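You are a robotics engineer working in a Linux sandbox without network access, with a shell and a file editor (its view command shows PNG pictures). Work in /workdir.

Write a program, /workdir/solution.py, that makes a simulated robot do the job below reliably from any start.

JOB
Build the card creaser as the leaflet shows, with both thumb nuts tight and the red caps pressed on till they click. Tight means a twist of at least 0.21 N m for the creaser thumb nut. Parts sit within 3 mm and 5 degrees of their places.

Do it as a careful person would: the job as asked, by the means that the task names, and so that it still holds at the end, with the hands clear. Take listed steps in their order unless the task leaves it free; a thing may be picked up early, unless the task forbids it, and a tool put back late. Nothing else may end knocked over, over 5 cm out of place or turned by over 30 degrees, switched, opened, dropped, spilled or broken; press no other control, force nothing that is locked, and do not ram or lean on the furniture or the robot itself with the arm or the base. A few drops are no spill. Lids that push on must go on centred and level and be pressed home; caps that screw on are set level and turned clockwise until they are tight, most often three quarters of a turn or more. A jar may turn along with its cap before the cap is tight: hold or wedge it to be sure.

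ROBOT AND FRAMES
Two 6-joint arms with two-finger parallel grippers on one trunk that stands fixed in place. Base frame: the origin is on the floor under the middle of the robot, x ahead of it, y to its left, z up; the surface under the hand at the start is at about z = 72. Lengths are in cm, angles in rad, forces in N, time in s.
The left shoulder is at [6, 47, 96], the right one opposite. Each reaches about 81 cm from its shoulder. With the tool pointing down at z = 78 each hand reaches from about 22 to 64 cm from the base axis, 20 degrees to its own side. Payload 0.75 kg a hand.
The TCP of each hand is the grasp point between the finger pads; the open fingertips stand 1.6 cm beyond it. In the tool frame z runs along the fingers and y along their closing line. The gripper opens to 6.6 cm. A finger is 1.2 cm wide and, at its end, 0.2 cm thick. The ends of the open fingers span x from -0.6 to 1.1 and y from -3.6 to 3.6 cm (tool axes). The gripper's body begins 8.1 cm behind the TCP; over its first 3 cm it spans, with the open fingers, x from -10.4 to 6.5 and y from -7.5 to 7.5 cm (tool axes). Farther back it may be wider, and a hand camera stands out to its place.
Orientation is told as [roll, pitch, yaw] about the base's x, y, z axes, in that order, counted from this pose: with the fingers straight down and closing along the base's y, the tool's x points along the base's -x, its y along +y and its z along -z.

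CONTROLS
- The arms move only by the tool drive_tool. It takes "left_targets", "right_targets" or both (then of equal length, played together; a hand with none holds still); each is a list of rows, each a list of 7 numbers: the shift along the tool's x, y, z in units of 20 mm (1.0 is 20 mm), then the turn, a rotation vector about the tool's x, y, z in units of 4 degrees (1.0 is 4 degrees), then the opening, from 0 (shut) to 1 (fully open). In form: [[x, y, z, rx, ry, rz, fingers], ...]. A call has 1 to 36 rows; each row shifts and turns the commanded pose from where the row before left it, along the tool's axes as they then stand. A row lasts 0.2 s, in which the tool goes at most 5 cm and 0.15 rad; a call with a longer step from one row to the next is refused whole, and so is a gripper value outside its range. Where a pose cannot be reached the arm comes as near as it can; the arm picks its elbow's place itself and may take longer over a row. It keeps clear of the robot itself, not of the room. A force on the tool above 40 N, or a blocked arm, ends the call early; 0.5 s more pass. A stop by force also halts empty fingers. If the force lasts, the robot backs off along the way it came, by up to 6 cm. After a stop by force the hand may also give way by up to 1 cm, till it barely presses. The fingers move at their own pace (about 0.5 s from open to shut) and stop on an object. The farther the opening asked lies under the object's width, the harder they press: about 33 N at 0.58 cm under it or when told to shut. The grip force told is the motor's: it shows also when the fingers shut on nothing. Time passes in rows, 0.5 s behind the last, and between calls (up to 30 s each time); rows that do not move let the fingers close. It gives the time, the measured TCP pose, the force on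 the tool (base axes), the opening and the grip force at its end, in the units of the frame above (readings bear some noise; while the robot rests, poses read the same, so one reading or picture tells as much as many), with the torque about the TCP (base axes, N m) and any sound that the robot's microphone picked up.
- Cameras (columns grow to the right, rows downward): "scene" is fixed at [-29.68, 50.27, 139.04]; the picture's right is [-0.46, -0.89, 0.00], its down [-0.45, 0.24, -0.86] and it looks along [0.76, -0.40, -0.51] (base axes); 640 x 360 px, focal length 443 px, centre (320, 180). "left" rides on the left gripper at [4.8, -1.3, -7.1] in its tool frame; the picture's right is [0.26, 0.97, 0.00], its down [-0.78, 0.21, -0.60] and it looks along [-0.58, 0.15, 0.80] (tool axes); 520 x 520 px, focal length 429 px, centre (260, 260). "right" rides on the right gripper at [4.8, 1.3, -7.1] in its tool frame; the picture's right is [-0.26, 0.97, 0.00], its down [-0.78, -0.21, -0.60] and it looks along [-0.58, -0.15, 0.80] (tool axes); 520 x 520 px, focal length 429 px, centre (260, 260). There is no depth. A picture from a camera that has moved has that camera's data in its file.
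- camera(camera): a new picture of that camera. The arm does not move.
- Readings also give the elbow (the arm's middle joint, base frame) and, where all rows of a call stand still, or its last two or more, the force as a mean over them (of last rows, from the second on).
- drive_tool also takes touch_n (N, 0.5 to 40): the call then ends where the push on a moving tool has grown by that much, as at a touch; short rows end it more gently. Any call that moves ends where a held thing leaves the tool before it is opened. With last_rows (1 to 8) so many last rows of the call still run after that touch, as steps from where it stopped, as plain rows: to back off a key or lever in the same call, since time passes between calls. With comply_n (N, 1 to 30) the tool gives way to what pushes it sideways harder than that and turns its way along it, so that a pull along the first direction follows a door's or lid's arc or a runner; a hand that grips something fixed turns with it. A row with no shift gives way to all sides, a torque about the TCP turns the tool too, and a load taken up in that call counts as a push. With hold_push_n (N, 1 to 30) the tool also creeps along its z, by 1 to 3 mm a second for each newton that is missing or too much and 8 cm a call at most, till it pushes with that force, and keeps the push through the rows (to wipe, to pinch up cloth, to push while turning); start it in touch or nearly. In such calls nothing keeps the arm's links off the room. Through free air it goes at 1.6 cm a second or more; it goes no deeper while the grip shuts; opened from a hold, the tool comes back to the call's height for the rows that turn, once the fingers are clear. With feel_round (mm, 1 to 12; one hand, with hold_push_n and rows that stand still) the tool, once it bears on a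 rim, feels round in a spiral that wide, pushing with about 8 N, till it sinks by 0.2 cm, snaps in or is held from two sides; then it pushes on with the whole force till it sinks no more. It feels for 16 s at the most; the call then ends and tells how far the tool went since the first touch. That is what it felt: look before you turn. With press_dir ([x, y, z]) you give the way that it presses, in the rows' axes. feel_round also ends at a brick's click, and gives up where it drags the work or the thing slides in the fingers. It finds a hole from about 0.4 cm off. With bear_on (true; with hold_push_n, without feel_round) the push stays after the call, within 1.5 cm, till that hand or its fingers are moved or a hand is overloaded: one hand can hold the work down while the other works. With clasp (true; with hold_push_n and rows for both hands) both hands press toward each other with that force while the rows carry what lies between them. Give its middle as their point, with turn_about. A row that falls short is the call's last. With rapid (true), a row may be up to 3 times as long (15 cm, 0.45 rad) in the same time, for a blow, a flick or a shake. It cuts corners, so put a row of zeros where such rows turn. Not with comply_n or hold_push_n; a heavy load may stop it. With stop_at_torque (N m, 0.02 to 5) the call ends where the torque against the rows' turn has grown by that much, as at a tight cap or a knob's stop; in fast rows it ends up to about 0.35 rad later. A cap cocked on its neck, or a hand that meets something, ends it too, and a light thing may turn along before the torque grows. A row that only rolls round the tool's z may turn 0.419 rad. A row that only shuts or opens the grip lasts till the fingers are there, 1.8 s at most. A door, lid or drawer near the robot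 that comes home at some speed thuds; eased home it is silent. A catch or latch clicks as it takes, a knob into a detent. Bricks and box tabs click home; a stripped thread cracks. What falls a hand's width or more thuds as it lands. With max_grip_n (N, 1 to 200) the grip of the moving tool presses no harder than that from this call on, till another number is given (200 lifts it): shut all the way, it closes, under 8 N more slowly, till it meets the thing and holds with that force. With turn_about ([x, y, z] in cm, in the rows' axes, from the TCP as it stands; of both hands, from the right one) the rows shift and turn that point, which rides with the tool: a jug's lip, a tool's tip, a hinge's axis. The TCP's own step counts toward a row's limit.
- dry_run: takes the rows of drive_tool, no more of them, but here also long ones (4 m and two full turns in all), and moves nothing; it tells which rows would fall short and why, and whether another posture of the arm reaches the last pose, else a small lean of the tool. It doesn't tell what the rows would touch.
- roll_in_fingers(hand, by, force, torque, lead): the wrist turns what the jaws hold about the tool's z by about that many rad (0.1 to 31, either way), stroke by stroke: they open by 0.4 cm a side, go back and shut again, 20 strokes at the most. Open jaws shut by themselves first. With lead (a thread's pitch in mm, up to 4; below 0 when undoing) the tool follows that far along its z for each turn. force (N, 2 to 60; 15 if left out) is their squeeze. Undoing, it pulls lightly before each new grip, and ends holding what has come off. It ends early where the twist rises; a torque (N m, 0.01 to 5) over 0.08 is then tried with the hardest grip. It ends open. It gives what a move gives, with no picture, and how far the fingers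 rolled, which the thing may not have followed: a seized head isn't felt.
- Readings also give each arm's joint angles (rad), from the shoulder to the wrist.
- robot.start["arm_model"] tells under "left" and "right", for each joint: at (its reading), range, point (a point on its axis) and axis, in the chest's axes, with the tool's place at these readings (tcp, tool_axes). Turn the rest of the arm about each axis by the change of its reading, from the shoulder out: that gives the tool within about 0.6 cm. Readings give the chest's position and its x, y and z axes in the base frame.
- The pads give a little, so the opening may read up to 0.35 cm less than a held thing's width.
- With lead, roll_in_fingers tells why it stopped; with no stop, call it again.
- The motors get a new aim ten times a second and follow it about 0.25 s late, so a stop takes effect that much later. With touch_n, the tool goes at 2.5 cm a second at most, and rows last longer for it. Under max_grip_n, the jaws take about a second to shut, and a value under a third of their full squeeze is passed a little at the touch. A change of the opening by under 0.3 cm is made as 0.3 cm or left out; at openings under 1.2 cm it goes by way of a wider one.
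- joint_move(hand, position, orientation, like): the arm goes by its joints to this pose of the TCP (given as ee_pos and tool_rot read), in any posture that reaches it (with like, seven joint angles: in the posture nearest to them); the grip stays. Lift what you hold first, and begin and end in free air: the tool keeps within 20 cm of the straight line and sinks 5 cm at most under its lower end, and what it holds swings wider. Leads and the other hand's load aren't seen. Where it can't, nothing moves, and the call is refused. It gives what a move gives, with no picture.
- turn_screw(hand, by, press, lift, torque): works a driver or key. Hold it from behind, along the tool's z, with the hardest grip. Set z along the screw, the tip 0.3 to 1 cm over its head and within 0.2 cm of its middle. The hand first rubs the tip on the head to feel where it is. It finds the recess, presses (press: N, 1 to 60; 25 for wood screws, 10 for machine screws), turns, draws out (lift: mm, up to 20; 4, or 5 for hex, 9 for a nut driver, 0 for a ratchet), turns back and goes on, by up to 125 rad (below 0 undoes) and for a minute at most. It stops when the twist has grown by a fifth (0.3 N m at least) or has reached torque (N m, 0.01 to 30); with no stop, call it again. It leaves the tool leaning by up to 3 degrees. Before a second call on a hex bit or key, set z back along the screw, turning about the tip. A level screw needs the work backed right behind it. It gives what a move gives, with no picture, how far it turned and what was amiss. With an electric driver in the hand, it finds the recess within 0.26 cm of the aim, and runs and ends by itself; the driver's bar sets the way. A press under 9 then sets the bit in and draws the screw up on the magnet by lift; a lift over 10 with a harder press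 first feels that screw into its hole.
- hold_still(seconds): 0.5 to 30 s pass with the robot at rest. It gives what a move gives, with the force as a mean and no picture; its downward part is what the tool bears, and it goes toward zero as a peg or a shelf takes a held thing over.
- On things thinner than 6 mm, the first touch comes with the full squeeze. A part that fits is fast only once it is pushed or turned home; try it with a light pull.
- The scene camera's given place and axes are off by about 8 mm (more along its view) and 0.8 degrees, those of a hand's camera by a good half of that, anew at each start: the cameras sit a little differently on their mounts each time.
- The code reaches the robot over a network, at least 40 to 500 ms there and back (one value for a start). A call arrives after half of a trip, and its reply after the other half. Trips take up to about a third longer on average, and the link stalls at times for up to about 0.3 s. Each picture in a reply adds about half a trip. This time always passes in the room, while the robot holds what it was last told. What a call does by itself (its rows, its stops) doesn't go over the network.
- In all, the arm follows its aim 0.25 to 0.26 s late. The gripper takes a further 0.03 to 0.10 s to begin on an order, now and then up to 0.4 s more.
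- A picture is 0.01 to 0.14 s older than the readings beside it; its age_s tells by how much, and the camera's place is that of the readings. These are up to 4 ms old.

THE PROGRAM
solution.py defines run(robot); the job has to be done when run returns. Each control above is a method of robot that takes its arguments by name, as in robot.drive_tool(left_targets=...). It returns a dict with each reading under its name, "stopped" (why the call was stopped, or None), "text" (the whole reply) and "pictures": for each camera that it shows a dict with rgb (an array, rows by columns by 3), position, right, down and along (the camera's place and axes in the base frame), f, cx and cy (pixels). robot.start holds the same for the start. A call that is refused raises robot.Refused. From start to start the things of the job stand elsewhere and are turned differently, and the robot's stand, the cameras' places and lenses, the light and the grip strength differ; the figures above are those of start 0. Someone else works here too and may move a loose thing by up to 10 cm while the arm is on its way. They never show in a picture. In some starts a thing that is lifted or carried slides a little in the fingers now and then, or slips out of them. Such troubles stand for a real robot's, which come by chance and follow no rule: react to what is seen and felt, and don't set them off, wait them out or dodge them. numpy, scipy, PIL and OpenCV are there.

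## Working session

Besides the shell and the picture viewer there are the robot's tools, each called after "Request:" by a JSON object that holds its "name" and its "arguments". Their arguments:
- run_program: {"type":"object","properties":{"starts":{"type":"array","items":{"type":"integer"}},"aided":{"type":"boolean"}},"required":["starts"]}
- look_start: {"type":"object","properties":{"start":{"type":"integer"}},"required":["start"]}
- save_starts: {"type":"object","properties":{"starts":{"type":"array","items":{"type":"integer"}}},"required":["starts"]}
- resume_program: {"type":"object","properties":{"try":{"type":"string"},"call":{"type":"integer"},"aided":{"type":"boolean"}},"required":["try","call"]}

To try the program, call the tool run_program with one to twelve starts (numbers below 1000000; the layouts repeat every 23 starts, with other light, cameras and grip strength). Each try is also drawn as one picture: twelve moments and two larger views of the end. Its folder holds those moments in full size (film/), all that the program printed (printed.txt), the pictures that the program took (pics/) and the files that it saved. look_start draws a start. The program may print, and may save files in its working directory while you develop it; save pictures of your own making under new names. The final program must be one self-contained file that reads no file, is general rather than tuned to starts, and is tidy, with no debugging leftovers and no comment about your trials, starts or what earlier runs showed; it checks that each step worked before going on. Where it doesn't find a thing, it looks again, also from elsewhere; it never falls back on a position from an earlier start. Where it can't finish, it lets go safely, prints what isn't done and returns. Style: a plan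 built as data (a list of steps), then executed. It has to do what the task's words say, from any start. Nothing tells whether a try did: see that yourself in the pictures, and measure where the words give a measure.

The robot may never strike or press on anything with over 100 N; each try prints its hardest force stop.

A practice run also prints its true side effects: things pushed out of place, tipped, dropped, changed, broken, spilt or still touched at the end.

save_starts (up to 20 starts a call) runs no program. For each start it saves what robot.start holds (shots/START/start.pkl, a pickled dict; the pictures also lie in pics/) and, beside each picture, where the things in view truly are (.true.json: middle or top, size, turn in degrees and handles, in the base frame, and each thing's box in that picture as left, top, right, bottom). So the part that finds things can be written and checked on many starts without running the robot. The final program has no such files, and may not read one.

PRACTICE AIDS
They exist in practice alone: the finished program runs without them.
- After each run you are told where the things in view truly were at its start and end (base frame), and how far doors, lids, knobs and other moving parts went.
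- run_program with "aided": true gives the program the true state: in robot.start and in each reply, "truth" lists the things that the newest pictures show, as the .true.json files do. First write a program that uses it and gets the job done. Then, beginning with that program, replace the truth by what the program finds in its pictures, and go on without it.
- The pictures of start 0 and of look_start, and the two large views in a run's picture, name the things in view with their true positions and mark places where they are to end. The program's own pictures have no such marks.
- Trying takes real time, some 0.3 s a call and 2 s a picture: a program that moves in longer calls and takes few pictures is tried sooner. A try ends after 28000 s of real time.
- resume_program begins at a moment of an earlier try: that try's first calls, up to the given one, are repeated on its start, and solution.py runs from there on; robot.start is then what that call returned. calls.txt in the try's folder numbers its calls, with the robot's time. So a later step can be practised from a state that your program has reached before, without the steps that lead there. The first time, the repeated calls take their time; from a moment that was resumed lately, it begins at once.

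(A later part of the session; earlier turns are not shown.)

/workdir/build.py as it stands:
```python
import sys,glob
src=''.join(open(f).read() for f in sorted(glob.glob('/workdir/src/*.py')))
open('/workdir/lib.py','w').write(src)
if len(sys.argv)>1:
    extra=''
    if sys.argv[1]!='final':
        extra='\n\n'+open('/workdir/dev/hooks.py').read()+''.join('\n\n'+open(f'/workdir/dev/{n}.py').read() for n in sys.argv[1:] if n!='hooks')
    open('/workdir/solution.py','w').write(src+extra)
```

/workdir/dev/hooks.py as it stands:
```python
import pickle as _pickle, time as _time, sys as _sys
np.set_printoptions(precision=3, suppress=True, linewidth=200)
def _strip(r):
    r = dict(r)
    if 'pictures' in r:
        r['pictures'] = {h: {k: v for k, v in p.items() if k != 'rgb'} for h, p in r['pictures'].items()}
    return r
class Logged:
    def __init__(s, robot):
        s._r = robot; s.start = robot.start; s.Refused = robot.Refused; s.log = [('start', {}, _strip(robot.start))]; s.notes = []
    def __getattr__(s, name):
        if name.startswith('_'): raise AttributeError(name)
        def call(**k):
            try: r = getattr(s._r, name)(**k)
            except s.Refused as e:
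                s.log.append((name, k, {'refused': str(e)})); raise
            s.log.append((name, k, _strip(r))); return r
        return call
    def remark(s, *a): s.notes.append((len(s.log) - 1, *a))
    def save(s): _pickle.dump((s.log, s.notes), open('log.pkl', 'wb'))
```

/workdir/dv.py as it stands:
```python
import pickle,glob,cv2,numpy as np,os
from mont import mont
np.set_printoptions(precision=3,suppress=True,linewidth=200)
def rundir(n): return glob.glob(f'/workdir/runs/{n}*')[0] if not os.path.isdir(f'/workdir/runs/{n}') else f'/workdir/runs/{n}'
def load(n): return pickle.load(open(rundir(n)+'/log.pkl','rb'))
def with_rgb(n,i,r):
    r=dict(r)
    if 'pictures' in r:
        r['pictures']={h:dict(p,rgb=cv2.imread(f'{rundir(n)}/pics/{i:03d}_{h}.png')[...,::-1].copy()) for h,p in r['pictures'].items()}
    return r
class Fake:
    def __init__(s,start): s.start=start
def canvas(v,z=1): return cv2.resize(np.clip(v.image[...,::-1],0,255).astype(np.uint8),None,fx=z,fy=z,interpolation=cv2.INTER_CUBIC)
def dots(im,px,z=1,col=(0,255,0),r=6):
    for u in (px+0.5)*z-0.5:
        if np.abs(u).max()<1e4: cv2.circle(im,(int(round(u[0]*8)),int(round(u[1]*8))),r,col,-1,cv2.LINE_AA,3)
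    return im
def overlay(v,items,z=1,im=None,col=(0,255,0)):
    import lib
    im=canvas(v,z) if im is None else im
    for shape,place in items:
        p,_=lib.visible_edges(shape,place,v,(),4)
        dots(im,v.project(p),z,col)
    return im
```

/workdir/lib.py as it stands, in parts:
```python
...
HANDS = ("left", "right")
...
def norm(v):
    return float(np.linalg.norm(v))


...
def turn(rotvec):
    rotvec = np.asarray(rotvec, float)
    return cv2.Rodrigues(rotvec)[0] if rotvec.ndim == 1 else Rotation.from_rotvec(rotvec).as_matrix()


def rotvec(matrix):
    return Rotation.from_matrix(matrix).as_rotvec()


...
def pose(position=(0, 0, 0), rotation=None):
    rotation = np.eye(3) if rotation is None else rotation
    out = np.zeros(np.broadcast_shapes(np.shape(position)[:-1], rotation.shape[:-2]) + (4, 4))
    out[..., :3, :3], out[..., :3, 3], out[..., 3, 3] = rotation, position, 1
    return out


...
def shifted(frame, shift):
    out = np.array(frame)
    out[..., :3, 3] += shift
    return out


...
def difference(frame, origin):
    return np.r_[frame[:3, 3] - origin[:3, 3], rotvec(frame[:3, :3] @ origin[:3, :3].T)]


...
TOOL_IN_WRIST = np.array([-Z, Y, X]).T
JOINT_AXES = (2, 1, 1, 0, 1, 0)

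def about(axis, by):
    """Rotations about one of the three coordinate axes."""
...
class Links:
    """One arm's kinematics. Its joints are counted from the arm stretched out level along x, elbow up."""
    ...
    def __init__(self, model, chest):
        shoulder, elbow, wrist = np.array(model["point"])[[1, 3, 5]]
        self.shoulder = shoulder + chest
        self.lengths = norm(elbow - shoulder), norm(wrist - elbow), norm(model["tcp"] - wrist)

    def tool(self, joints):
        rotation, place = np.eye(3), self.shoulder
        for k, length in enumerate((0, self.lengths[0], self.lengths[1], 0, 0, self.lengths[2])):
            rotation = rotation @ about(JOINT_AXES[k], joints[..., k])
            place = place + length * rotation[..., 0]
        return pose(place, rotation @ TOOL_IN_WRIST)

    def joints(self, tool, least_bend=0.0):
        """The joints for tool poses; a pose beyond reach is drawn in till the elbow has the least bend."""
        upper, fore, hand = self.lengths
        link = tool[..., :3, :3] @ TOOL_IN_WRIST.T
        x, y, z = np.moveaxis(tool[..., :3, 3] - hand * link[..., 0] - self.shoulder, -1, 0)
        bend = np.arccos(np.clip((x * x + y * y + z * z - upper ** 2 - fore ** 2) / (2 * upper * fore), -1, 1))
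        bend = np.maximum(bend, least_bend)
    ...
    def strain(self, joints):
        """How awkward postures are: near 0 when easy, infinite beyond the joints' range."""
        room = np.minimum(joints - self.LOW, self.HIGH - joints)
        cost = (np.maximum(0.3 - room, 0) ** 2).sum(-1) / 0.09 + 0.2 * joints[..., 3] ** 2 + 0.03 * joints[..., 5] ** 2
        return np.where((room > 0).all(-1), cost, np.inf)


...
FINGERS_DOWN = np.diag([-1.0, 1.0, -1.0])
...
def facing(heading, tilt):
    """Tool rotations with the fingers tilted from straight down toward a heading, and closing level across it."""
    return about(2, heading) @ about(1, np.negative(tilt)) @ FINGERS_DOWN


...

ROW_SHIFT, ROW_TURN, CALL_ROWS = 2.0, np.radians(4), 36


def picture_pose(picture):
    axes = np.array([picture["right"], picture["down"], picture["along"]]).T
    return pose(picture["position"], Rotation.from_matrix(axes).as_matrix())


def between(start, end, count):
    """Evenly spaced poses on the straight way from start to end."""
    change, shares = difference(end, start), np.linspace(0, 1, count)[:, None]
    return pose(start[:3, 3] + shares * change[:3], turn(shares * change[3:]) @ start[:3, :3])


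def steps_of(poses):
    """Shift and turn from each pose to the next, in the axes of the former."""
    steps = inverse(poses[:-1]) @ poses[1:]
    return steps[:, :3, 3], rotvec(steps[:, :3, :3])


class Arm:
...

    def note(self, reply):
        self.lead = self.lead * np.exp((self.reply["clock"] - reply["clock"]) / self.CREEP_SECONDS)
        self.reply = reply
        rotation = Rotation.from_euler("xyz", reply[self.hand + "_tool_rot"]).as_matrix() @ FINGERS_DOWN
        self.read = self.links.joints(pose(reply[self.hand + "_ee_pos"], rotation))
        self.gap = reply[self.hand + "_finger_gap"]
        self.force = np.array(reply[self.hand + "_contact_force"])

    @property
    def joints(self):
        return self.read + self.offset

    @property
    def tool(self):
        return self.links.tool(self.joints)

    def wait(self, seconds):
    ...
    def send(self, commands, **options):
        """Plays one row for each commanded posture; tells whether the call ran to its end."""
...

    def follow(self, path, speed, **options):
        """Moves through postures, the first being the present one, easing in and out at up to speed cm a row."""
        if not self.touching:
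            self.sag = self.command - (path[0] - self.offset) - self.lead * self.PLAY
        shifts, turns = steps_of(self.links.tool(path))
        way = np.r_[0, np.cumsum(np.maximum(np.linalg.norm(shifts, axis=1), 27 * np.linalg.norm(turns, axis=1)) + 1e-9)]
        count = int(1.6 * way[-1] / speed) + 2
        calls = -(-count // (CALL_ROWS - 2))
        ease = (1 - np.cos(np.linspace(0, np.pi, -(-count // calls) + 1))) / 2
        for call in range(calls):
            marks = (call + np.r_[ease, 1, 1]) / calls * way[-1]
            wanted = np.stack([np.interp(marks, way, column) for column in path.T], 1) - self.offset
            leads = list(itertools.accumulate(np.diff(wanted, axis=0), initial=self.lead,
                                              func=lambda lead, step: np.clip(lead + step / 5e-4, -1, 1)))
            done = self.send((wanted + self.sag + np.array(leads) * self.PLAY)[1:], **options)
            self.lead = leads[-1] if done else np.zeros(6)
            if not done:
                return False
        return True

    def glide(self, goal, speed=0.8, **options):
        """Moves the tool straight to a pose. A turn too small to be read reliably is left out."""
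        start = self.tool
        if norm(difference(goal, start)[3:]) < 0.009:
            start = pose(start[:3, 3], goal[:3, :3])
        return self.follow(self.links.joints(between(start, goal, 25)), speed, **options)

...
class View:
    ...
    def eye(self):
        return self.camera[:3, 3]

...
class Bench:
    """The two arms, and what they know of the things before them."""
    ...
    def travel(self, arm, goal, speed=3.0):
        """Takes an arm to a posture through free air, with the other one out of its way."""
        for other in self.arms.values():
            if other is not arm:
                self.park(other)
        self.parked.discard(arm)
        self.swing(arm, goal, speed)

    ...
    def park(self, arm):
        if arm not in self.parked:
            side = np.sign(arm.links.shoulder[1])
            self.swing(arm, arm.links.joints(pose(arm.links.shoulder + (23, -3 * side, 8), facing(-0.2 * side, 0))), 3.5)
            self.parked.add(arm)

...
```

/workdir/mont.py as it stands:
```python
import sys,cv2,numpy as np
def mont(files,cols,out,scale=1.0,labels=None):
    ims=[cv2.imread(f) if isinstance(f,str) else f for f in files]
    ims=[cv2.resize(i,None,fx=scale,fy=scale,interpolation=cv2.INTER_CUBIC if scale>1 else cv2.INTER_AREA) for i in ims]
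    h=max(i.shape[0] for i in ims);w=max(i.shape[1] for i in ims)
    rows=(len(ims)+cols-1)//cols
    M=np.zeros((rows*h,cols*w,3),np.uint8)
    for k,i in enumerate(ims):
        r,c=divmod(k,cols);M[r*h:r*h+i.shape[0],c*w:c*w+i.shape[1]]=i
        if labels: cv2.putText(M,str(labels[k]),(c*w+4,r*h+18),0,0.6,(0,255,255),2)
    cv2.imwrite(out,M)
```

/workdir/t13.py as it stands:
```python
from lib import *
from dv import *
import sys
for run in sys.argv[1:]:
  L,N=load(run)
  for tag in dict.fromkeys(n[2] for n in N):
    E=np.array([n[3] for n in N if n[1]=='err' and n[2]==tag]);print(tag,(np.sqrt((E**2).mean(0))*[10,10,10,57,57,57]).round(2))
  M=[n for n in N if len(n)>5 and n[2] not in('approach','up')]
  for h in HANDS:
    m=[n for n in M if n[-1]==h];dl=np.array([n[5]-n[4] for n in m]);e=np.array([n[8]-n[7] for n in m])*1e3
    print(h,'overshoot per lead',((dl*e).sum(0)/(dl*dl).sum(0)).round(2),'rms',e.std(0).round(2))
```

```bash
cd /workdir && python3 t13.py 012_start4 012_start30
```

```text
free [0.83 1.14 3.07 0.48 0.39 0.28]
approach [1.25 0.9  2.6  0.34 0.35 0.32]
fix0 [0.6  0.6  2.44 0.31 0.19 0.26]
fix1 [0.5  0.8  1.56 0.37 0.26 0.34]
fix2 [0.7  0.66 1.05 0.18 0.3  0.3 ]
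down0 [0.74 0.71 2.37 0.27 0.29 0.22]
down1 [0.63 0.67 1.41 0.27 0.23 0.24]
side [0.78 0.59 1.77 0.21 0.2  0.21]
sidefix [0.43 0.77 1.22 0.22 0.22 0.16]
downs [0.68 0.85 1.44 0.28 0.26 0.2 ]
up [1.11 0.98 3.81 0.26 0.39 0.26]
left overshoot per lead [-0.32 -0.46 -0.94 -0.44 -1.2  -0.97] rms [1.45 2.05 5.65 1.07 4.92 2.2 ]
right overshoot per lead [ 0.27 -0.29  0.34 -0.14  0.58 -0.38] rms [1.54 2.2  7.18 1.26 6.36 2.58]
free [1.48 1.59 2.68 0.39 0.5  0.32]
approach [1.13 1.03 2.52 0.25 0.4  0.24]
fix0 [0.72 0.53 0.88 0.23 0.22 0.17]
fix1 [0.99 0.83 0.95 0.26 0.26 0.2 ]
fix2 [1.16 0.74 1.92 0.22 0.21 0.27]
down0 [0.92 0.7  1.65 0.17 0.21 0.2 ]
down1 [0.65 0.59 0.79 0.18 0.2  0.16]
side [0.84 0.68 1.54 0.2  0.21 0.18]
sidefix [0.87 0.73 1.98 0.26 0.25 0.16]
downs [0.83 0.93 3.1  0.18 0.21 0.16]
up [0.95 1.1  3.88 0.28 0.21 0.16]
left overshoot per lead [ 0.81 -0.33  1.7  -0.3  -0.65 -0.15] rms [1.95 2.2  7.5  1.67 6.69 3.26]
right overshoot per lead [-0.53  0.07  0.73 -0.33  0.67 -1.09] rms [1.81 2.13 6.63 1.16 5.64 2.67]
```

```bash
cd /workdir && cat > dev/ctl.py <<'EOF'
def run(robot):
    robot = Logged(robot)
    try:
        robot.joint_move(hand='right', position=[42, -15, 93], orientation=[0, -0.3, 0.7])
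        def step(tag, row, n=1):
            r = robot.drive_tool(right_targets=[[*row, 1.0]] * n)
            robot.remark(tag, r['right_ee_pos'], r['right_tool_rot'], r['right_joint angles'])
        u = 1e-3 / ROW_TURN
        for k in range(30): step('rz1', [0, 0, 0, 0, 0, u])
        for k in range(16): step('rz.2x10', [0, 0, 0, 0, 0, 0.2 * u], 10)
        for k in range(30): step('ry1', [0, 0, 0, 0, u, 0])
        for k in range(30): step('y.3mm', [0, 0.015, 0, 0, 0, 0])
        for k in range(30): step('x.3mm', [0.015, 0, 0, 0, 0, 0])
    finally:
        robot.save()
EOF
python3 build.py ctl
```

```text
(no output)
```

Request:
{"name": "run_program", "arguments": {"starts": [0]}}

```text
start 0: the program ran to its end; ended at 133 s after 137 calls; force stops 0; side effects: none; picture: runs/013_start0/film.png
truly, at the start (base frame, cm): steel axle middle [56.0, -26.5, 79.0], turned -90.0 degrees; steel axle middle [56.0, -32.5, 79.0], turned -90.0 degrees; creasing wheel middle [38.0, 25.0, 73.9], turned -90.0 degrees; spacer ring middle [31.7, 27.0, 73.4], turned -179.0 degrees; creasing wheel middle [49.0, 9.6, 73.9], turned 179.0 degrees; spacer ring middle [52.6, -5.0, 73.9], turned 104.0 degrees; creasing wheel middle [33.2, -10.4, 73.9], turned 108.0 degrees; spacer ring middle [59.9, 10.1, 73.9], turned 115.0 degrees; creasing wheel middle [49.1, 27.3, 73.9], turned -161.0 degrees; spacer ring middle [40.6, 6.4, 73.9], turned -33.0 degrees; creasing wheel middle [37.8, 17.1, 73.9], turned -151.0 degrees; spacer ring middle [61.3, 20.3, 73.9], turned -137.0 degrees; post sleeve middle [43.3, -26.6, 76.8], turned -52.0 degrees; post sleeve middle [48.0, -37.8, 76.8], turned -103.0 degrees; bridge plate middle [63.3, -13.1, 73.4],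 turned -85.0 degrees; feed guide middle [56.0, -39.0, 77.8], turned -90.0 degrees
truly, at the end (base frame, cm): steel axle middle [56.0, -26.5, 79.0], turned -90.0 degrees; steel axle middle [56.0, -32.5, 79.0], turned -90.0 degrees; creasing wheel middle [38.0, 25.0, 73.9], turned -90.0 degrees; spacer ring middle [31.7, 27.0, 73.4], turned -179.0 degrees; creasing wheel middle [49.0, 9.6, 73.9], turned 179.0 degrees; spacer ring middle [52.6, -5.0, 73.9], turned 104.0 degrees; creasing wheel middle [33.2, -10.4, 73.9], turned 108.0 degrees; spacer ring middle [59.9, 10.1, 73.9], turned 115.0 degrees; creasing wheel middle [49.1, 27.3, 73.9], turned -161.0 degrees; spacer ring middle [40.6, 6.4, 73.9], turned -33.0 degrees; creasing wheel middle [37.8, 17.1, 73.9], turned -151.0 degrees; spacer ring middle [61.3, 20.3, 73.9], turned -137.0 degrees; post sleeve middle [43.3, -26.6, 76.8], turned -52.0 degrees; post sleeve middle [48.0, -37.8, 76.8], turned -103.0 degrees; bridge plate middle [63.3, -13.1, 73.4], turned -85.0 degrees; feed guide middle [56.0, -39.0, 77.8], turned -90.0 degrees
```

```bash
cd /workdir && cat > t14.py <<'EOF'
from lib import *
from dv import *
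import sys,itertools
L,N=load(sys.argv[1])
for tag,g in itertools.groupby(N,key=lambda n:n[1]):
    g=list(g);print(tag)
    P=np.array([n[2] for n in g]);R=np.array([n[3] for n in g]);J=np.array([n[4] for n in g])[:,[0,1,3,4,5,6]]
    for name,A,k in(('p',P,100),('r',R,1000),('j',J,1000)):
        for i,c in enumerate(A.T):
            if np.ptp(c)*k>2.5: print(name,i,round(c[0]*k),'|',' '.join(str(int(round(x))) for x in (c-c[0])*k))
EOF
python3 t14.py 013
```

```text
rz1
p 0 4183 | 0 2 2 -1 -2 -2 -2 -2 -2 -2 -4 -5 -5 -5 -5 -5 -5 -2 -3 -3 -3 -7 -7 -7 -6 -7 -6 -3 -3 -3
p 1 -1506 | 0 0 -1 -4 -5 -5 -6 -6 -7 -7 -3 -4 -4 -4 -5 -5 -6 -12 -12 -12 -13 -10 -10 -10 -10 -12 -11 -16 -16 -15
p 2 9252 | 0 -8 -9 -13 -15 -15 -16 -17 -17 -18 -20 -21 -21 -22 -23 -23 -24 -22 -24 -24 -25 -26 -27 -27 -28 -28 -28 -27 -28 -28
r 0 2 | 0 0 0 0 0 0 0 0 0 0 4 4 4 4 3 3 3 2 2 1 2 5 5 5 5 5 7 5 5 5
r 1 -286 | 0 -2 -2 0 0 0 2 2 2 2 2 2 2 2 3 3 3 1 3 2 3 3 3 3 3 5 5 5 5 5
r 2 697 | 0 0 0 -1 -1 -1 -1 -1 -1 -1 -4 -4 -4 -4 -6 -6 -9 -13 -13 -13 -13 -16 -16 -18 -18 -18 -18 -28 -28 -28
j 2 1653 | 0 3 3 5 5 5 5 5 5 5 5 5 5 5 7 7 7 7 7 7 7 9 9 9 7 7 7 7 7 7
j 3 -10 | 0 0 0 0 0 0 0 0 0 0 1 3 3 3 3 3 1 0 0 0 0 1 1 1 1 1 1 -2 -2 -2
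j 4 904 | 0 -5 -5 -5 -5 -5 -5 -5 -5 -5 -5 -5 -5 -5 -5 -5 -5 -7 -7 -7 -7 -7 -7 -7 -7 -5 -5 -5 -5 -5
j 5 38 | 0 0 0 0 0 0 0 0 0 0 2 2 2 2 4 4 7 13 13 13 13 14 14 16 16 16 16 28 28 28
rz.2x10
p 0 4180 | 0 0 -5 -4 -4 0 0 0 1 1 -6 -5 -4 -7 2 2
p 1 -1521 | 0 0 1 1 1 -4 -3 -3 -1 -1 2 2 3 -1 8 8
p 2 9223 | 0 0 -1 -2 -2 -3 -3 -3 -4 -4 -6 -5 -5 -6 -4 -5
r 0 7 | 0 0 3 3 3 2 2 2 2 2 5 5 5 5 9 9
r 1 -281 | 0 0 2 2 2 2 2 2 2 2 5 5 5 7 2 2
r 2 669 | 0 0 -6 -6 -6 -14 -14 -14 -14 -14 -18 -18 -18 -22 -30 -30
j 1 302 | 0 0 0 2 2 2 2 2 2 2 2 2 3 3 3 3
j 2 1660 | 0 0 0 0 0 0 0 0 -2 -2 -2 -2 -2 -4 -4 -4
j 3 -12 | 0 0 2 2 2 -2 -2 -4 -4 -4 0 0 0 0 0 0
j 4 899 | 0 0 2 2 2 2 2 2 2 2 5 5 5 9 3 2
j 5 66 | 0 0 4 4 4 14 14 16 16 16 18 18 18 20 30 30
ry1
p 0 4182 | 0 0 1 0 0 -9 -10 -10 -9 -12 -11 -10 -10 -9 -9 -8 -8 -8 -20 -13 -13 -12 -11 -10 -10 -9 -8 -8 -15 -14
p 1 -1513 | 0 0 1 0 0 0 -2 -2 -2 -16 -15 -14 -14 -14 -14 -13 -13 -12 -18 -11 -10 -9 -8 -8 -7 -7 -6 -6 -11 -11
p 2 9217 | 0 0 0 -1 -1 -5 -5 -4 -4 6 6 7 7 7 8 8 8 8 12 11 11 12 13 13 14 14 14 15 11 12
r 0 16 | 0 0 0 0 0 3 3 3 3 0 0 0 0 0 0 0 0 0 0 0 0 0 0 0 0 0 0 0 1 1
r 1 -279 | 0 0 0 0 0 3 3 3 3 12 12 12 12 12 12 12 12 12 21 21 21 21 21 21 21 21 21 21 29 29
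r 2 639 | 0 0 0 0 0 0 0 0 0 1 3 3 1 1 1 1 1 1 2 2 2 2 2 0 0 0 0 0 2 2
j 1 305 | 0 0 0 0 0 0 0 0 0 0 0 0 0 0 0 0 0 2 2 6 6 6 6 6 6 6 6 6 9 9
j 2 1656 | 0 0 2 2 2 2 2 2 0 -3 -3 -5 -5 -5 -5 -5 -5 -5 -10 -14 -14 -15 -15 -15 -15 -17 -17 -17 -22 -22
j 3 -12 | 0 0 0 0 0 5 5 5 5 2 2 2 2 2 2 2 2 2 3 3 3 3 3 3 3 3 3 3 5 5
j 4 901 | 0 0 0 0 -2 1 3 3 3 15 17 17 17 17 17 17 17 17 31 31 31 31 31 31 31 31 31 31 43 43
j 5 96 | 0 0 0 0 0 -5 -5 -5 -5 -5 -5 -5 -3 -3 -3 -3 -3 -3 -3 -3 -3 -3 -3 -3 -3 -3 -3 -3 -7 -7
y.3mm
p 0 4169 | 0 1 1 -1 -2 -1 -1 -2 -2 -1 -12 -12 -11 -12 -18 -18 -18 -18 -27 -27 -27 -27 -29 -28 -28 -38 -38 -42 -41 -44
p 1 -1523 | 0 1 1 -1 2 3 4 3 4 5 18 19 19 21 29 30 31 32 42 42 43 43 45 46 46 57 58 60 61 63
p 2 9230 | 0 0 0 0 1 1 1 1 1 1 4 4 4 4 2 2 2 2 1 1 1 1 0 1 1 1 0 0 1 1
r 1 -250 | 0 0 0 2 3 3 3 3 3 3 3 2 0 0 0 0 0 0 0 0 0 0 0 0 0 0 0 2 2 2
r 2 641 | 0 0 0 -1 -2 -2 -2 -2 -2 -2 -2 -2 -2 -4 -4 -4 -4 -4 -4 -4 -4 -4 -4 -4 -4 -2 -2 -2 -2 -2
j 0 730 | 0 0 0 0 0 0 0 0 0 0 3 3 3 5 7 7 7 7 10 10 10 10 10 10 10 14 14 15 15 17
j 1 314 | 0 0 0 2 2 2 2 2 2 2 2 2 2 2 2 4 4 4 4 4 4 4 4 4 4 4 4 4 4 4
j 2 1634 | 0 -2 -2 -2 -2 -2 -4 -4 -4 -4 -4 -4 -6 -6 -6 -6 -6 -6 -6 -6 -6 -6 -6 -7 -7 -7 -7 -7 -7 -7
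j 4 946 | 0 0 0 2 2 2 2 2 2 2 2 2 2 2 2 2 2 2 2 2 2 2 2 2 2 2 2 3 3 3
j 5 89 | 0 0 0 0 2 2 2 2 2 2 5 7 7 7 9 9 10 10 14 14 14 14 14 14 14 17 17 19 19 19
x.3mm
p 0 4125 | 0 0 -1 -1 -1 -1 -2 -3 -2 -3 -9 -9 -10 -10 -20 -21 -26 -26 -37 -37 -44 -45 -50 -51 -52 -52 -53 -59 -60 -60
p 1 -1459 | 0 1 1 1 1 1 1 0 0 -1 -8 -8 -8 -9 -6 -7 -9 -9 -19 -19 -21 -21 -28 -28 -29 -29 -29 -38 -38 -37
p 2 9232 | 0 -1 -1 -2 -2 -3 -4 -5 -7 -8 -17 -18 -19 -20 -29 -31 -36 -36 -57 -57 -65 -65 -73 -73 -73 -73 -73 -85 -85 -85
r 1 -248 | 0 0 0 0 0 0 0 0 0 0 4 4 4 4 4 5 5 5 9 9 11 11 12 12 12 12 12 14 14 12
j 0 747 | 0 0 0 0 0 0 0 0 0 0 0 0 0 0 2 2 2 2 2 2 2 2 2 2 2 2 2 2 2 3
j 1 318 | 0 0 1 1 1 1 1 1 1 1 1 1 1 1 0 0 0 0 0 0 0 0 0 0 -2 -2 -2 -2 -2 -2
j 2 1627 | 0 -2 0 0 0 0 0 0 0 1 5 5 5 5 8 10 12 12 19 19 21 22 24 26 26 26 26 31 31 31
j 4 949 | 0 0 0 0 0 0 0 0 -1 -1 -1 -3 -3 -3 -5 -5 -7 -7 -10 -10 -10 -10 -12 -12 -12 -12 -12 -15 -15 -17
j 5 108 | 0 2 2 2 2 2 2 2 2 2 2 2 2 2 4 4 4 4 4 4 4 4 4 4 4 4 4 4 4 5
```

```bash
cd /workdir && python3 - <<'EOF'
s=open('src/d_links.py').read()
s=s.replace('''        self.lengths = norm(elbow - shoulder), norm(wrist - elbow), norm(model["tcp"] - wrist)
''','''        self.lengths = norm(elbow - shoulder), norm(wrist - elbow), norm(model["tcp"] - wrist)
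        tool = pose(np.add(model["tcp"], chest), Rotation.from_matrix(np.transpose(model["tool_axes"])).as_matrix())
        joints = self.joints(tool)
        self.signs = np.sign((self.jacobian(joints)[3:].T * np.array(model["axis"])[MOTORS]).sum(1))
        self.zeros = joints - self.signs * np.array(model["at"])[MOTORS]

    def from_readings(self, angles, position):
        """The joints that the motors' angles tell, refined by the tool's more finely read position."""
        joints = self.zeros + self.signs * np.array(angles)[MOTORS]
        return joints + np.linalg.pinv(self.jacobian(joints)[:3]) @ (position - self.tool(joints)[:3, 3])

    def jacobian(self, joints):
        here, *moved = self.tool(joints + 1e-5 * np.eye(7, 6, -1))
        return np.array([difference(frame, here) for frame in moved]).T / 1e-5
''')
s=s.replace("JOINT_AXES = (2, 1, 1, 0, 1, 0)","JOINT_AXES, MOTORS = (2, 1, 1, 0, 1, 0), [0, 1, 3, 4, 5, 6]")
open('src/d_links.py','w').write(s)
s=open('src/e_arm.py').read()
s=s.replace('''ROW_SHIFT, ROW_TURN, CALL_ROWS = 2.0, np.radians(4), 36
''','''ROW_SHIFT, ROW_TURN, CALL_ROWS = 2.0, np.radians(4), 36
AIM_STEPS = np.array([0.1, 0.1, 0.1, 0.01, 0.01, 0.01])
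AIM_NEIGHBOURS = np.array(list(itertools.product((0, -1, 1), repeat=6)))


def from_numbers(numbers):
    """Tool poses from x, y, z, roll, pitch and yaw."""
    return pose(numbers[..., :3], about(2, numbers[..., 5]) @ about(1, numbers[..., 4]) @ about(0, numbers[..., 3])
                @ FINGERS_DOWN)


def to_numbers(tool):
    return np.r_[tool[:3, 3], Rotation.from_matrix(tool[:3, :3] @ FINGERS_DOWN).as_euler("xyz")]
''')
a=s.index('    def note(');b=s.index('    @property')
s=s[:a]+'''    def note(self, reply):
        self.lead = self.lead * np.exp((self.reply["clock"] - reply["clock"]) / self.CREEP_SECONDS)
        self.reply = reply
        self.read = self.links.from_readings(reply[self.hand + "_joint angles"], reply[self.hand + "_ee_pos"])
        self.gap = reply[self.hand + "_finger_gap"]
        self.force = np.array(reply[self.hand + "_contact_force"])

'''+s[b:]
a=s.index('    def follow(');b=s.index('    def glide')
s=s[:a]+'''    def commands_for(self, wanted):
        """Commands that take the joints through the wanted readings, and the lead they will end with.

        The motors' aim moves in steps; of the aims nearby, each row gets the one that should land best.
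        """
        joints, lead, commands = wanted[0], self.lead, []
        weighed = self.links.jacobian(wanted[-1]) * np.array([1, 1, 0.6, 5, 5, 5])[:, None]
        for before, now in zip(wanted, wanted[1:]):
            lead = np.clip(lead + (now - before) / 5e-4, -1, 1)
            ideal = now + self.sag + lead * self.PLAY
            aims = (np.round(to_numbers(self.links.tool(ideal)) / AIM_STEPS) + AIM_NEIGHBOURS) * AIM_STEPS
            aims = self.links.joints(from_numbers(aims))
            landings = np.clip(joints, aims - self.sag - self.PLAY, aims - self.sag + self.PLAY)
            best = ((((landings - now) @ weighed.T) ** 2).sum(1) + 10 * ((aims - ideal) ** 2).sum(1)).argmin()
            joints = landings[best]
            commands.append(aims[best])
        return np.array(commands), (commands[-1] - self.sag - joints) / self.PLAY

    def follow(self, path, speed, **options):
        """Moves through postures, the first being the present one, easing in and out at up to speed cm a row."""
        if not self.touching:
            self.sag = self.command - (path[0] - self.offset) - self.lead * self.PLAY
        shifts, turns = steps_of(self.links.tool(path))
        way = np.r_[0, np.cumsum(np.maximum(np.linalg.norm(shifts, axis=1), 27 * np.linalg.norm(turns, axis=1)) + 1e-9)]
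        count = int(1.6 * way[-1] / speed) + 2
        calls = -(-count // (CALL_ROWS - 2))
        ease = (1 - np.cos(np.linspace(0, np.pi, -(-count // calls) + 1))) / 2
        for call in range(calls):
            marks = (call + ease) / calls * way[-1]
            commands, lead = self.commands_for(np.stack([np.interp(marks, way, c) for c in path.T], 1) - self.offset)
            done = self.send(np.vstack([commands, commands[[-1, -1]]]), **options)
            self.lead = lead if done else np.zeros(6)
            if not done:
                return False
        return True

'''+s[b:]
s=s.replace("if norm(difference(goal, start)[3:]) < 0.009:","if norm(difference(goal, start)[3:]) < 0.003:")
s=s.replace("A turn too small to be read reliably is left out.","A turn too small to be read is left out.")
open('src/e_arm.py','w').write(s)
EOF
cat > dev/ctl.py <<'EOF'
def run(robot):
    robot = Logged(robot)
    try:
        b = Bench(robot)
        for arm in b.arms.values(): b.park(arm)
        rng = np.random.default_rng(1)
        def mv(tag, T, sp):
            l0, c0, r0, p0 = arm.lead, arm.command, arm.read, arm.tool
            arm.glide(T, sp); robot.remark('err', tag, difference(arm.tool, T), l0, arm.lead, arm.sag, arm.links.joints(T), arm.read, c0, r0, arm.command, arm.hand)
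        for h in HANDS:
            arm = b.arms[h]; side = np.sign(arm.links.shoulder[1]); n = 0
            while n < 6:
                p = np.array([rng.uniform(28, 55), side * rng.uniform(-10, 30), 93]); d = p - arm.links.shoulder
                T = pose(p, facing(np.arctan2(d[1], d[0]) + rng.uniform(-1, 1), rng.uniform(0, 0.6)))
                q = arm.links.joints(T)
                if not np.isfinite(arm.links.strain(q)): continue
                n += 1
                b.travel(arm, arm.links.joints(shifted(T, 3 * Z))); robot.remark('err', 'free', difference(arm.tool, shifted(T, 3 * Z)))
                mv('approach', T, 0.8)
                for k in range(3): mv(f'fix{k}', T, 0.5)
                for k in range(2):
                    T = shifted(T, -1.0 * Z); mv(f'down{k}', T, 0.4)
                for k in range(3):
                    T = shifted(T, rng.normal(0, 0.15, 3) * (1, 1, 0)); mv('side', T, 0.5); mv('sidefix', T, 0.5)
                T = shifted(T, -0.5 * Z); mv('downs', T, 0.4)
                T = shifted(T, 4.0 * Z); mv('up', T, 0.8)
    finally:
        robot.save()
EOF
python3 build.py ctl; python3 -c "
from lib import *
from dv import *
L,N=load('012_start4');st=L[0][2]
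for h in HANDS:
    K=Links(st['arm_model'][h],st['chest position']);print(K.signs,K.zeros)
    D=np.array([K.from_readings(r[h+'_joint angles'],r[h+'_ee_pos'])-K.joints(from_numbers(np.r_[r[h+'_ee_pos'],r[h+'_tool_rot']])) for k,a,r in L if 'clock' in r]);print(D.mean(0)*1e3,D.std(0)*1e3)
"
```

```text
[-1.  1.  1. -1.  1. -1.] [ 0.    -1.375 -0.196  0.    -0.001 -0.001]
[-0.169 -0.049  0.097  0.256 -0.181  0.22 ] [0.587 0.594 0.763 0.986 1.11  1.077]
[1. 1. 1. 1. 1. 1.] [ 0.    -1.375 -0.195 -0.001 -0.001  0.001]
[ 0.053  0.13  -0.289 -0.153  0.286 -0.182] [0.539 0.562 0.889 1.104 1.046 1.158]
```

Request:
{"name": "run_program", "arguments": {"starts": [4]}}

```text
start 4: the program ran to its end; ended at 374 s after 187 calls; force stops 0; side effects: none; picture: runs/014_start4/film.png
truly, at the start (base frame, cm): steel axle middle [46.0, -16.5, 79.0], turned -90.0 degrees; steel axle middle [46.0, -22.5, 79.0], turned -90.0 degrees; creasing wheel middle [23.4, 35.6, 73.9], turned 120.0 degrees; spacer ring middle [47.7, 14.1, 73.9], turned -143.0 degrees; creasing wheel middle [28.0, 26.5, 73.9], turned -90.0 degrees; spacer ring middle [53.3, 5.6, 73.4], turned -176.0 degrees; creasing wheel middle [47.1, 29.2, 73.9], turned 168.0 degrees; spacer ring middle [36.7, 28.1, 73.9], turned 174.0 degrees; creasing wheel middle [53.7, 21.7, 73.5], turned 164.0 degrees; spacer ring middle [52.2, -0.3, 73.9], turned -86.0 degrees; creasing wheel middle [36.9, 18.2, 73.9], turned 71.0 degrees; spacer ring middle [36.3, 36.5, 73.9], turned 146.0 degrees; post sleeve middle [23.7, 3.8, 76.8], turned 53.0 degrees; post sleeve middle [39.1, -30.0, 76.8], turned 47.0 degrees; bridge plate middle [46.5, 1.0, 73.7], turned -90.0 degrees; feed guide middle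 [46.0, -29.0, 77.8], turned -90.0 degrees
truly, at the end (base frame, cm): steel axle middle [46.0, -16.5, 79.0], turned -90.0 degrees; steel axle middle [46.0, -22.5, 79.0], turned -90.0 degrees; creasing wheel middle [23.4, 35.6, 73.9], turned 120.0 degrees; spacer ring middle [47.7, 14.1, 73.9], turned -143.0 degrees; creasing wheel middle [28.0, 26.5, 73.9], turned -90.0 degrees; spacer ring middle [53.3, 5.6, 73.4], turned -176.0 degrees; creasing wheel middle [47.1, 29.2, 73.9], turned 168.0 degrees; spacer ring middle [36.7, 28.1, 73.9], turned 174.0 degrees; creasing wheel middle [53.7, 21.7, 73.5], turned 164.0 degrees; spacer ring middle [52.2, -0.3, 73.9], turned -86.0 degrees; creasing wheel middle [36.9, 18.2, 73.9], turned 71.0 degrees; spacer ring middle [36.3, 36.5, 73.9], turned 146.0 degrees; post sleeve middle [23.7, 3.8, 76.8], turned 53.0 degrees; post sleeve middle [39.1, -30.0, 76.8], turned 47.0 degrees; bridge plate middle [46.5, 1.0, 73.7], turned -90.0 degrees; feed guide middle [46.0, -29.0, 77.8], turned -90.0 degrees
```

```bash
cd /workdir && python3 t13.py 014_start4
```

```text
free [1.13 1.32 3.15 0.45 0.4  0.28]
approach [1.   0.99 2.48 0.24 0.26 0.17]
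fix0 [0.89 0.96 1.54 0.27 0.21 0.25]
fix1 [0.82 0.67 1.13 0.23 0.26 0.23]
fix2 [0.64 0.68 0.97 0.27 0.24 0.21]
down0 [0.83 1.01 2.19 0.26 0.27 0.26]
down1 [0.66 0.72 1.03 0.12 0.19 0.24]
side [0.69 0.78 1.76 0.22 0.21 0.26]
sidefix [0.71 0.59 1.42 0.2  0.26 0.28]
downs [0.65 0.59 2.07 0.2  0.23 0.26]
up [0.91 0.94 3.82 0.34 0.34 0.32]
left overshoot per lead [ 0.18 -1.22 -0.51  1.23  0.62  0.33] rms [1.54 2.53 3.37 4.29 4.1  5.18]
right overshoot per lead [ 0.4  -1.18  0.17  0.85  0.91  1.71] rms [1.75 3.37 4.47 4.54 5.23 5.7 ]
```

```bash
cd /workdir && cat > t16.py <<'EOF'
from lib import *
from dv import *
L,N=load('013');st=L[0][2];h='right';K=Links(st['arm_model'][h],st['chest position'])
T=from_numbers(np.array([42,-15,93,0,-0.3,0.7]));C=[];Q=[]
for k,a,r in L[2:]:
    for row in a['right_targets']: T=T@pose(np.array(row[:3])*2,turn(np.array(row[3:6])*ROW_TURN))
    C.append(T);Q.append(K.from_readings(r[h+'_joint angles'],r[h+'_ee_pos']))
C=np.array(C);Q=np.array(Q);dq=np.diff(Q,axis=0)*1e3
for i in range(1,len(C)):
    if np.abs(dq[i-1]).max()>2.2: print(i,to_numbers(C[i]).round(4).tolist(),dq[i-1].round(0).astype(int))
EOF
python3 t16.py
```

```text
1 [42.0, -15.0, 93.0, 0.0006, -0.3, 0.6979] [ 0  0  3  0 -5  0]
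16 [42.0, -15.0, 93.0, 0.0053, -0.3, 0.6822] [ 0  0  0 -2  0  3]
17 [42.0, -15.0, 93.0, 0.0056, -0.2999, 0.6812] [-1 -1  1 -1 -1  6]
27 [42.0, -15.0, 93.0, 0.0087, -0.2999, 0.6707] [ 0  0  0 -3  0 12]
32 [42.0, -15.0, 93.0, 0.0111, -0.2998, 0.6623] [0 0 0 2 2 4]
35 [42.0, -15.0, 93.0, 0.013, -0.2997, 0.656] [ 0  0  0 -4  0 10]
40 [42.0, -15.0, 93.0, 0.0161, -0.2996, 0.6456] [ 0  1 -1  4  2  2]
43 [42.0, -15.0, 93.0, 0.0179, -0.2995, 0.6393] [ 0  1 -1  0  4  2]
44 [42.0, -15.0, 93.0, 0.0185, -0.2994, 0.6372] [ 0  0  0  0 -6 10]
51 [42.0, -15.0, 93.0, 0.0191, -0.2934, 0.6352] [ 0  0  0  5  3 -5]
55 [42.0, -15.0, 93.0, 0.0191, -0.2894, 0.6353] [-1 -1 -4 -3 12  0]
64 [42.0, -15.0, 93.0, 0.0191, -0.2804, 0.6355] [ 0  1 -5  1 14  0]
65 [42.0, -15.0, 93.0, 0.0191, -0.2794, 0.6355] [ 0  3 -4  0  0  0]
74 [42.0, -15.0, 93.0, 0.019, -0.2704, 0.6357] [ 0  3 -5  2 12 -4]
79 [41.9283, -14.9038, 93.0022, 0.019, -0.2694, 0.6357] [ 0  0 -1  0  2  0]
86 [41.8028, -14.7355, 93.006, 0.019, -0.2694, 0.6357] [ 4 -1  0  0  0  3]
94 [41.6593, -14.5431, 93.0104, 0.019, -0.2694, 0.6357] [3 0 0 0 0 4]
101 [41.5338, -14.3748, 93.0143, 0.019, -0.2694, 0.6357] [ 4  0  0 -2  0  3]
116 [41.2061, -14.4675, 92.9286, 0.019, -0.2694, 0.6357] [0 0 3 0 0 0]
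120 [41.113, -14.5362, 92.8967, 0.019, -0.2694, 0.6357] [ 2  0  3  0 -2  2]
122 [41.0665, -14.5705, 92.8807, 0.019, -0.2694, 0.6357] [ 1 -1  3 -1 -1  0]
124 [41.02, -14.6049, 92.8648, 0.019, -0.2694, 0.6357] [ 0  0  7  0 -3  0]
128 [40.9269, -14.6736, 92.8328, 0.019, -0.2694, 0.6357] [ 0 -1  3  0 -1  0]
133 [40.8105, -14.7594, 92.7929, 0.019, -0.2694, 0.6357] [ 0 -1  5  0 -3  0]
```

```bash
cd /workdir && cat >> t16.py <<'EOF'
print()
Rs=C[:,:3,:3]
P={'rpy':np.array([to_numbers(c)[3:] for c in C]),'rvrel':rotvec(Rs@FINGERS_DOWN),'rvabs':rotvec(Rs),'qabs':Rotation.from_matrix(Rs).as_quat(),'rpyabs':Rotation.from_matrix(Rs).as_euler('xyz'),'XYZ':Rotation.from_matrix(Rs@FINGERS_DOWN).as_euler('XYZ')}
print('observed: 10,11,14,16,17,21,27,32,35,40,43,44,51,55,64,74')
for n,p in P.items():
    for s in ((0.01,np.radians(0.5),np.radians(1)) if n[0]!='q' else (0.01,0.005)):
        r=np.round(p[:77]/s);print(n,round(s,4),[(np.flatnonzero(np.diff(c))+1).tolist() for c in r.T])
r=np.round(C[:,:3,3]/0.1);print([(np.flatnonzero(np.diff(c))+1).tolist() for c in r.T])
p=np.array([r[h+'_ee_pos'] for k,a,r in L[2:]]);print([(i+1,(d*100).round().astype(int).tolist()) for i,d in enumerate(np.diff(p,axis=0)) if np.abs(d).max()>0.035 and i>75])
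EOF
python3 t16.py | tail -22
```

```text
133 [40.8105, -14.7594, 92.7929, 0.019, -0.2694, 0.6357] [ 0 -1  5  0 -3  0]

observed: 10,11,14,16,17,21,27,32,35,40,43,44,51,55,64,74
rpy 0.01 [[16, 39], [50, 60, 70], [4, 14, 23, 31, 36, 41]]
rpy 0.0087 [[14, 36], [53, 61, 70], [5, 14, 22, 30, 34, 38, 42]]
rpy 0.0175 [[28], [57, 74], [10, 26, 36, 45]]
rvrel 0.01 [[72], [33, 54, 64, 75], [9, 19, 29, 34, 40, 45]]
rvrel 0.0087 [[29, 59], [43, 54, 63, 72], [9, 18, 27, 33, 37, 41]]
rvrel 0.0175 [[45, 46], [59], [5, 22, 35, 44]]
rvabs 0.01 [[3, 10, 18, 25, 31, 35, 39, 42, 72], [3, 23, 36, 46, 57, 68], [32, 59]]
rvabs 0.0087 [[4, 11, 17, 24, 30, 33, 37, 40, 43, 66], [17, 32, 41, 50, 59, 69], [22, 65]]
rvabs 0.0175 [[8, 21, 32, 38, 45, 53], [26, 45, 64], [1]]
qabs 0.01 [[8, 30, 40], [33], [41, 49], [53, 75]]
qabs 0.005 [[3, 14, 24, 32, 38, 43], [22, 41], [17, 65], [48, 59, 69]]
rpyabs 0.01 [[21, 41], [50, 60, 70], [3, 12, 22, 30, 35, 40, 45]]
rpyabs 0.0087 [[14, 36], [53, 61, 70], [5, 14, 22, 30, 34, 38, 42]]
rpyabs 0.0175 [[28], [57, 74], [10, 26, 36, 45]]
XYZ 0.01 [[48, 64], [49, 62, 75], [7, 17, 27, 33, 38, 43]]
XYZ 0.0087 [[46, 60, 74], [52, 63, 74], [2, 11, 20, 28, 33, 38, 42, 58]]
XYZ 0.0175 [[67], [58], [15, 31, 40]]
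[[78, 84, 89, 95, 101, 106, 110, 115, 119, 123, 128, 132], [78, 82, 86, 90, 94, 98, 103, 110, 115, 121, 127, 133], [114, 126]]
[(86, [-11, 13, 3]), (90, [-6, 8, -2]), (94, [-9, 10, -1]), (101, [-10, 11, 0]), (103, [-4, 2, 0]), (116, [-6, -7, -9]), (120, [-10, 3, -9]), (122, [-5, -2, -5]), (124, [-11, -10, -21]), (126, [-7, -2, -8]), (128, [-5, -7, -8]), (133, [-6, -9, -12])]
```

```bash
cd /workdir && cat > dev/ctl.py <<'EOF'
def run(robot):
    robot = Logged(robot)
    try:
        def step(tag, row, n=1):
            r = robot.drive_tool(right_targets=[[*row, 1.0]] * n)
            robot.remark(tag, r['right_ee_pos'], r['right_tool_rot'], r['right_joint angles'])
        u = 1e-3 / ROW_TURN
        robot.joint_move(hand='right', position=[36, -47, 95], orientation=[0, 0, 0.0])
        for k in range(45): step('rz', [0, 0, 0, 0, 0, u])
        robot.joint_move(hand='right', position=[36, -47, 95], orientation=[0, -0.3, 0.0])
        for k in range(40): step('ry', [0, 0, 0, 0, u, 0])
        robot.joint_move(hand='right', position=[36, -47, 95], orientation=[0, -0.3, 2.0])
        for k in range(45): step('rz2', [0, 0, 0, 0, 0, u])
    finally:
        robot.save()
EOF
python3 build.py ctl
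```

```text
(no output)
```

Request:
{"name": "run_program", "arguments": {"starts": [0]}}

```text
start 0: the program ran to its end; ended at 103 s after 133 calls; force stops 0; side effects: none; picture: runs/015_start0/film.png
truly, at the start (base frame, cm): steel axle middle [56.0, -26.5, 79.0], turned -90.0 degrees; steel axle middle [56.0, -32.5, 79.0], turned -90.0 degrees; creasing wheel middle [38.0, 25.0, 73.9], turned -90.0 degrees; spacer ring middle [31.7, 27.0, 73.4], turned -179.0 degrees; creasing wheel middle [49.0, 9.6, 73.9], turned 179.0 degrees; spacer ring middle [52.6, -5.0, 73.9], turned 104.0 degrees; creasing wheel middle [33.2, -10.4, 73.9], turned 108.0 degrees; spacer ring middle [59.9, 10.1, 73.9], turned 115.0 degrees; creasing wheel middle [49.1, 27.3, 73.9], turned -161.0 degrees; spacer ring middle [40.6, 6.4, 73.9], turned -33.0 degrees; creasing wheel middle [37.8, 17.1, 73.9], turned -151.0 degrees; spacer ring middle [61.3, 20.3, 73.9], turned -137.0 degrees; post sleeve middle [43.3, -26.6, 76.8], turned -52.0 degrees; post sleeve middle [48.0, -37.8, 76.8], turned -103.0 degrees; bridge plate middle [63.3, -13.1, 73.4], turned -85.0 degrees; feed guide middle [56.0, -39.0, 77.8], turned -90.0 degrees
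truly, at the end (base frame, cm): steel axle middle [56.0, -26.5, 79.0], turned -90.0 degrees; steel axle middle [56.0, -32.5, 79.0], turned -90.0 degrees; creasing wheel middle [38.0, 25.0, 73.9], turned -90.0 degrees; spacer ring middle [31.7, 27.0, 73.4], turned -179.0 degrees; creasing wheel middle [49.0, 9.6, 73.9], turned 179.0 degrees; spacer ring middle [52.6, -5.0, 73.9], turned 104.0 degrees; creasing wheel middle [33.2, -10.4, 73.9], turned 108.0 degrees; spacer ring middle [59.9, 10.1, 73.9], turned 115.0 degrees; creasing wheel middle [49.1, 27.3, 73.9], turned -161.0 degrees; spacer ring middle [40.6, 6.4, 73.9], turned -33.0 degrees; creasing wheel middle [37.8, 17.1, 73.9], turned -151.0 degrees; spacer ring middle [61.3, 20.3, 73.9], turned -137.0 degrees; post sleeve middle [43.3, -26.6, 76.8], turned -52.0 degrees; post sleeve middle [48.0, -37.8, 76.8], turned -103.0 degrees; bridge plate middle [63.3, -13.1, 73.4], turned -85.0 degrees; feed guide middle [56.0, -39.0, 77.8], turned -90.0 degrees
```

```bash
cd /workdir && python3 t14.py 015 | grep -v '^p'
```

```text
rz
r 1 26 | 0 0 0 0 0 0 -3 -3 -3 -3 -3 -3 -5 -5 -5 -5 -5 -5 -5 -5 -5 -5 -5 -5 -5 -5 -5 -5 -5 -5 -5 -5 -5 -5 -5 -5 -6 -6 -6 -6 -6 -6 -8 -8 -10
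r 2 -4 | 0 0 0 0 0 2 -3 -3 -5 -5 -5 -5 -5 -5 -8 -8 -8 -8 -8 -10 -10 -12 -17 -17 -17 -17 -22 -22 -22 -22 -22 -27 -27 -27 -27 -27 -34 -34 -34 -34 -34 -34 -39 -39 -39
j 0 3 | 0 0 0 0 0 0 0 0 0 0 -1 -1 -1 -1 -1 -1 -1 -1 -1 -1 -1 -3 -3 -3 -3 -3 -3 -3 -3 -3 -3 -3 -3 -3 -3 -3 -3 -3 -3 -1 -3 -3 -3 -3 -3
j 1 -99 | 0 0 0 0 0 0 0 -4 -4 -6 -6 -6 -6 -6 -6 -6 -6 -6 -7 -7 -7 -7 -7 -7 -7 -7 -7 -7 -7 -7 -7 -7 -9 -9 -9 -9 -9 -9 -9 -9 -9 -9 -9 -9 -9
j 2 2084 | 0 0 0 0 2 2 2 5 5 5 5 5 7 7 7 7 7 7 7 7 7 7 7 7 7 7 7 7 7 7 7 7 7 7 7 7 9 9 9 9 9 9 9 9 9
j 4 1185 | 0 -2 -2 -2 -2 -2 -5 -5 -5 -5 -7 -7 -7 -7 -7 -7 -7 -7 -7 -7 -7 -7 -7 -7 -7 -7 -7 -7 -7 -7 -7 -7 -7 -7 -7 -7 -7 -7 -7 -7 -7 -7 -10 -10 -10
j 5 5 | 0 0 0 0 0 -2 4 4 5 5 5 5 5 5 9 9 9 9 9 11 11 11 16 16 16 16 21 21 21 21 21 26 26 26 26 26 32 32 32 33 33 33 39 39 39
ry
r 0 0 | 0 -2 0 -2 0 0 0 0 2 2 2 2 2 2 0 0 0 0 0 0 0 0 0 0 -2 -2 0 0 0 0 0 0 0 -2 0 2 2 2 2 0
r 1 -278 | 0 0 0 0 0 0 0 0 6 6 6 6 6 6 11 11 14 14 14 14 12 12 12 12 20 18 21 21 20 20 20 20 20 25 26 27 27 27 27 32
r 2 -9 | 0 9 8 9 9 9 9 9 9 9 9 9 9 9 11 11 9 9 9 9 9 9 9 9 9 9 7 7 7 7 7 9 9 9 9 9 9 9 9 7
j 1 -286 | 0 0 -2 -2 -2 -2 -2 -2 -2 -2 -2 -2 -2 -2 -2 -2 -2 -2 -2 -2 -2 -2 -2 -2 2 2 2 2 2 2 2 2 3 3 7 7 7 7 7 8
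j 2 2297 | 0 0 2 2 2 2 2 2 2 2 2 2 2 2 0 0 0 0 -2 -2 -2 -2 -2 -4 -7 -7 -9 -9 -9 -9 -11 -11 -11 -11 -14 -14 -14 -14 -16 -16
j 3 -2 | 0 0 0 0 0 0 0 2 5 5 5 5 5 5 4 2 2 2 2 2 2 2 2 2 -1 -1 2 2 2 2 2 2 2 -1 4 4 4 4 4 0
j 4 853 | 0 0 0 0 0 0 0 0 6 6 7 7 7 7 13 14 18 18 18 18 18 18 18 18 25 25 28 28 28 28 28 28 28 32 35 35 35 35 35 39
j 5 9 | 0 -7 -7 -9 -9 -9 -9 -9 -12 -12 -12 -12 -12 -12 -12 -12 -9 -9 -9 -9 -9 -9 -9 -9 -6 -6 -7 -7 -7 -7 -7 -9 -9 -7 -11 -11 -11 -11 -11 -6
rz2
r 0 14 | 0 0 0 0 -2 -2 2 2 2 2 2 2 2 2 2 0 0 3 3 3 3 3 3 3 7 7 7 7 7 7 7 7 7 10 10 10 10 10 10 10 10 10 10 10 10
r 2 1995 | 0 0 0 0 0 0 -7 -7 -7 -7 -7 -7 -7 -7 -7 -9 -9 -18 -18 -18 -18 -18 -18 -18 -26 -28 -28 -28 -28 -28 -28 -28 -28 -37 -37 -37 -37 -37 -37 -37 -37 -38 -40 -40 -40
j 0 -161 | 0 -1 -1 -1 -1 -1 -3 -3 -3 -3 -3 -3 -3 -3 -3 -3 -3 -3 -3 -3 -3 -3 -3 -3 -3 -3 -3 -3 -3 -3 -3 -3 -3 -3 -3 -3 -3 -3 -1 -1 -1 -1 -3 -3 -3
j 1 -16 | 0 2 2 2 2 2 2 2 2 2 4 4 4 4 4 4 4 4 4 4 4 4 4 4 4 4 4 4 4 4 4 4 4 4 4 4 6 6 6 6 6 6 6 6 6
j 2 2014 | 0 0 0 -2 -2 -2 -2 -2 -2 -3 -3 -3 -3 -3 -5 -5 -5 -5 -5 -5 -5 -5 -5 -5 -7 -7 -7 -7 -7 -7 -7 -7 -7 -7 -7 -9 -9 -9 -9 -9 -9 -9 -7 -7 -7
j 3 253 | 0 0 0 0 0 0 -2 -2 -2 -2 -2 -2 -2 -2 -2 0 0 0 0 0 0 0 0 0 0 0 0 0 0 0 0 0 0 -2 -2 -2 -2 -2 -2 -2 -2 2 2 2 2
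j 4 1333 | 0 0 0 0 0 0 2 2 2 2 2 2 2 2 2 2 4 4 4 4 4 4 4 4 4 4 4 4 4 4 6 6 6 6 6 6 6 6 6 6 6 6 6 6 6
j 5 -2243 | 0 -1 -1 -1 -1 -1 5 5 5 5 5 5 5 5 5 5 5 14 14 14 14 14 14 16 25 25 25 25 25 25 25 25 25 35 35 35 35 35 37 37 37 37 37 37 37
```

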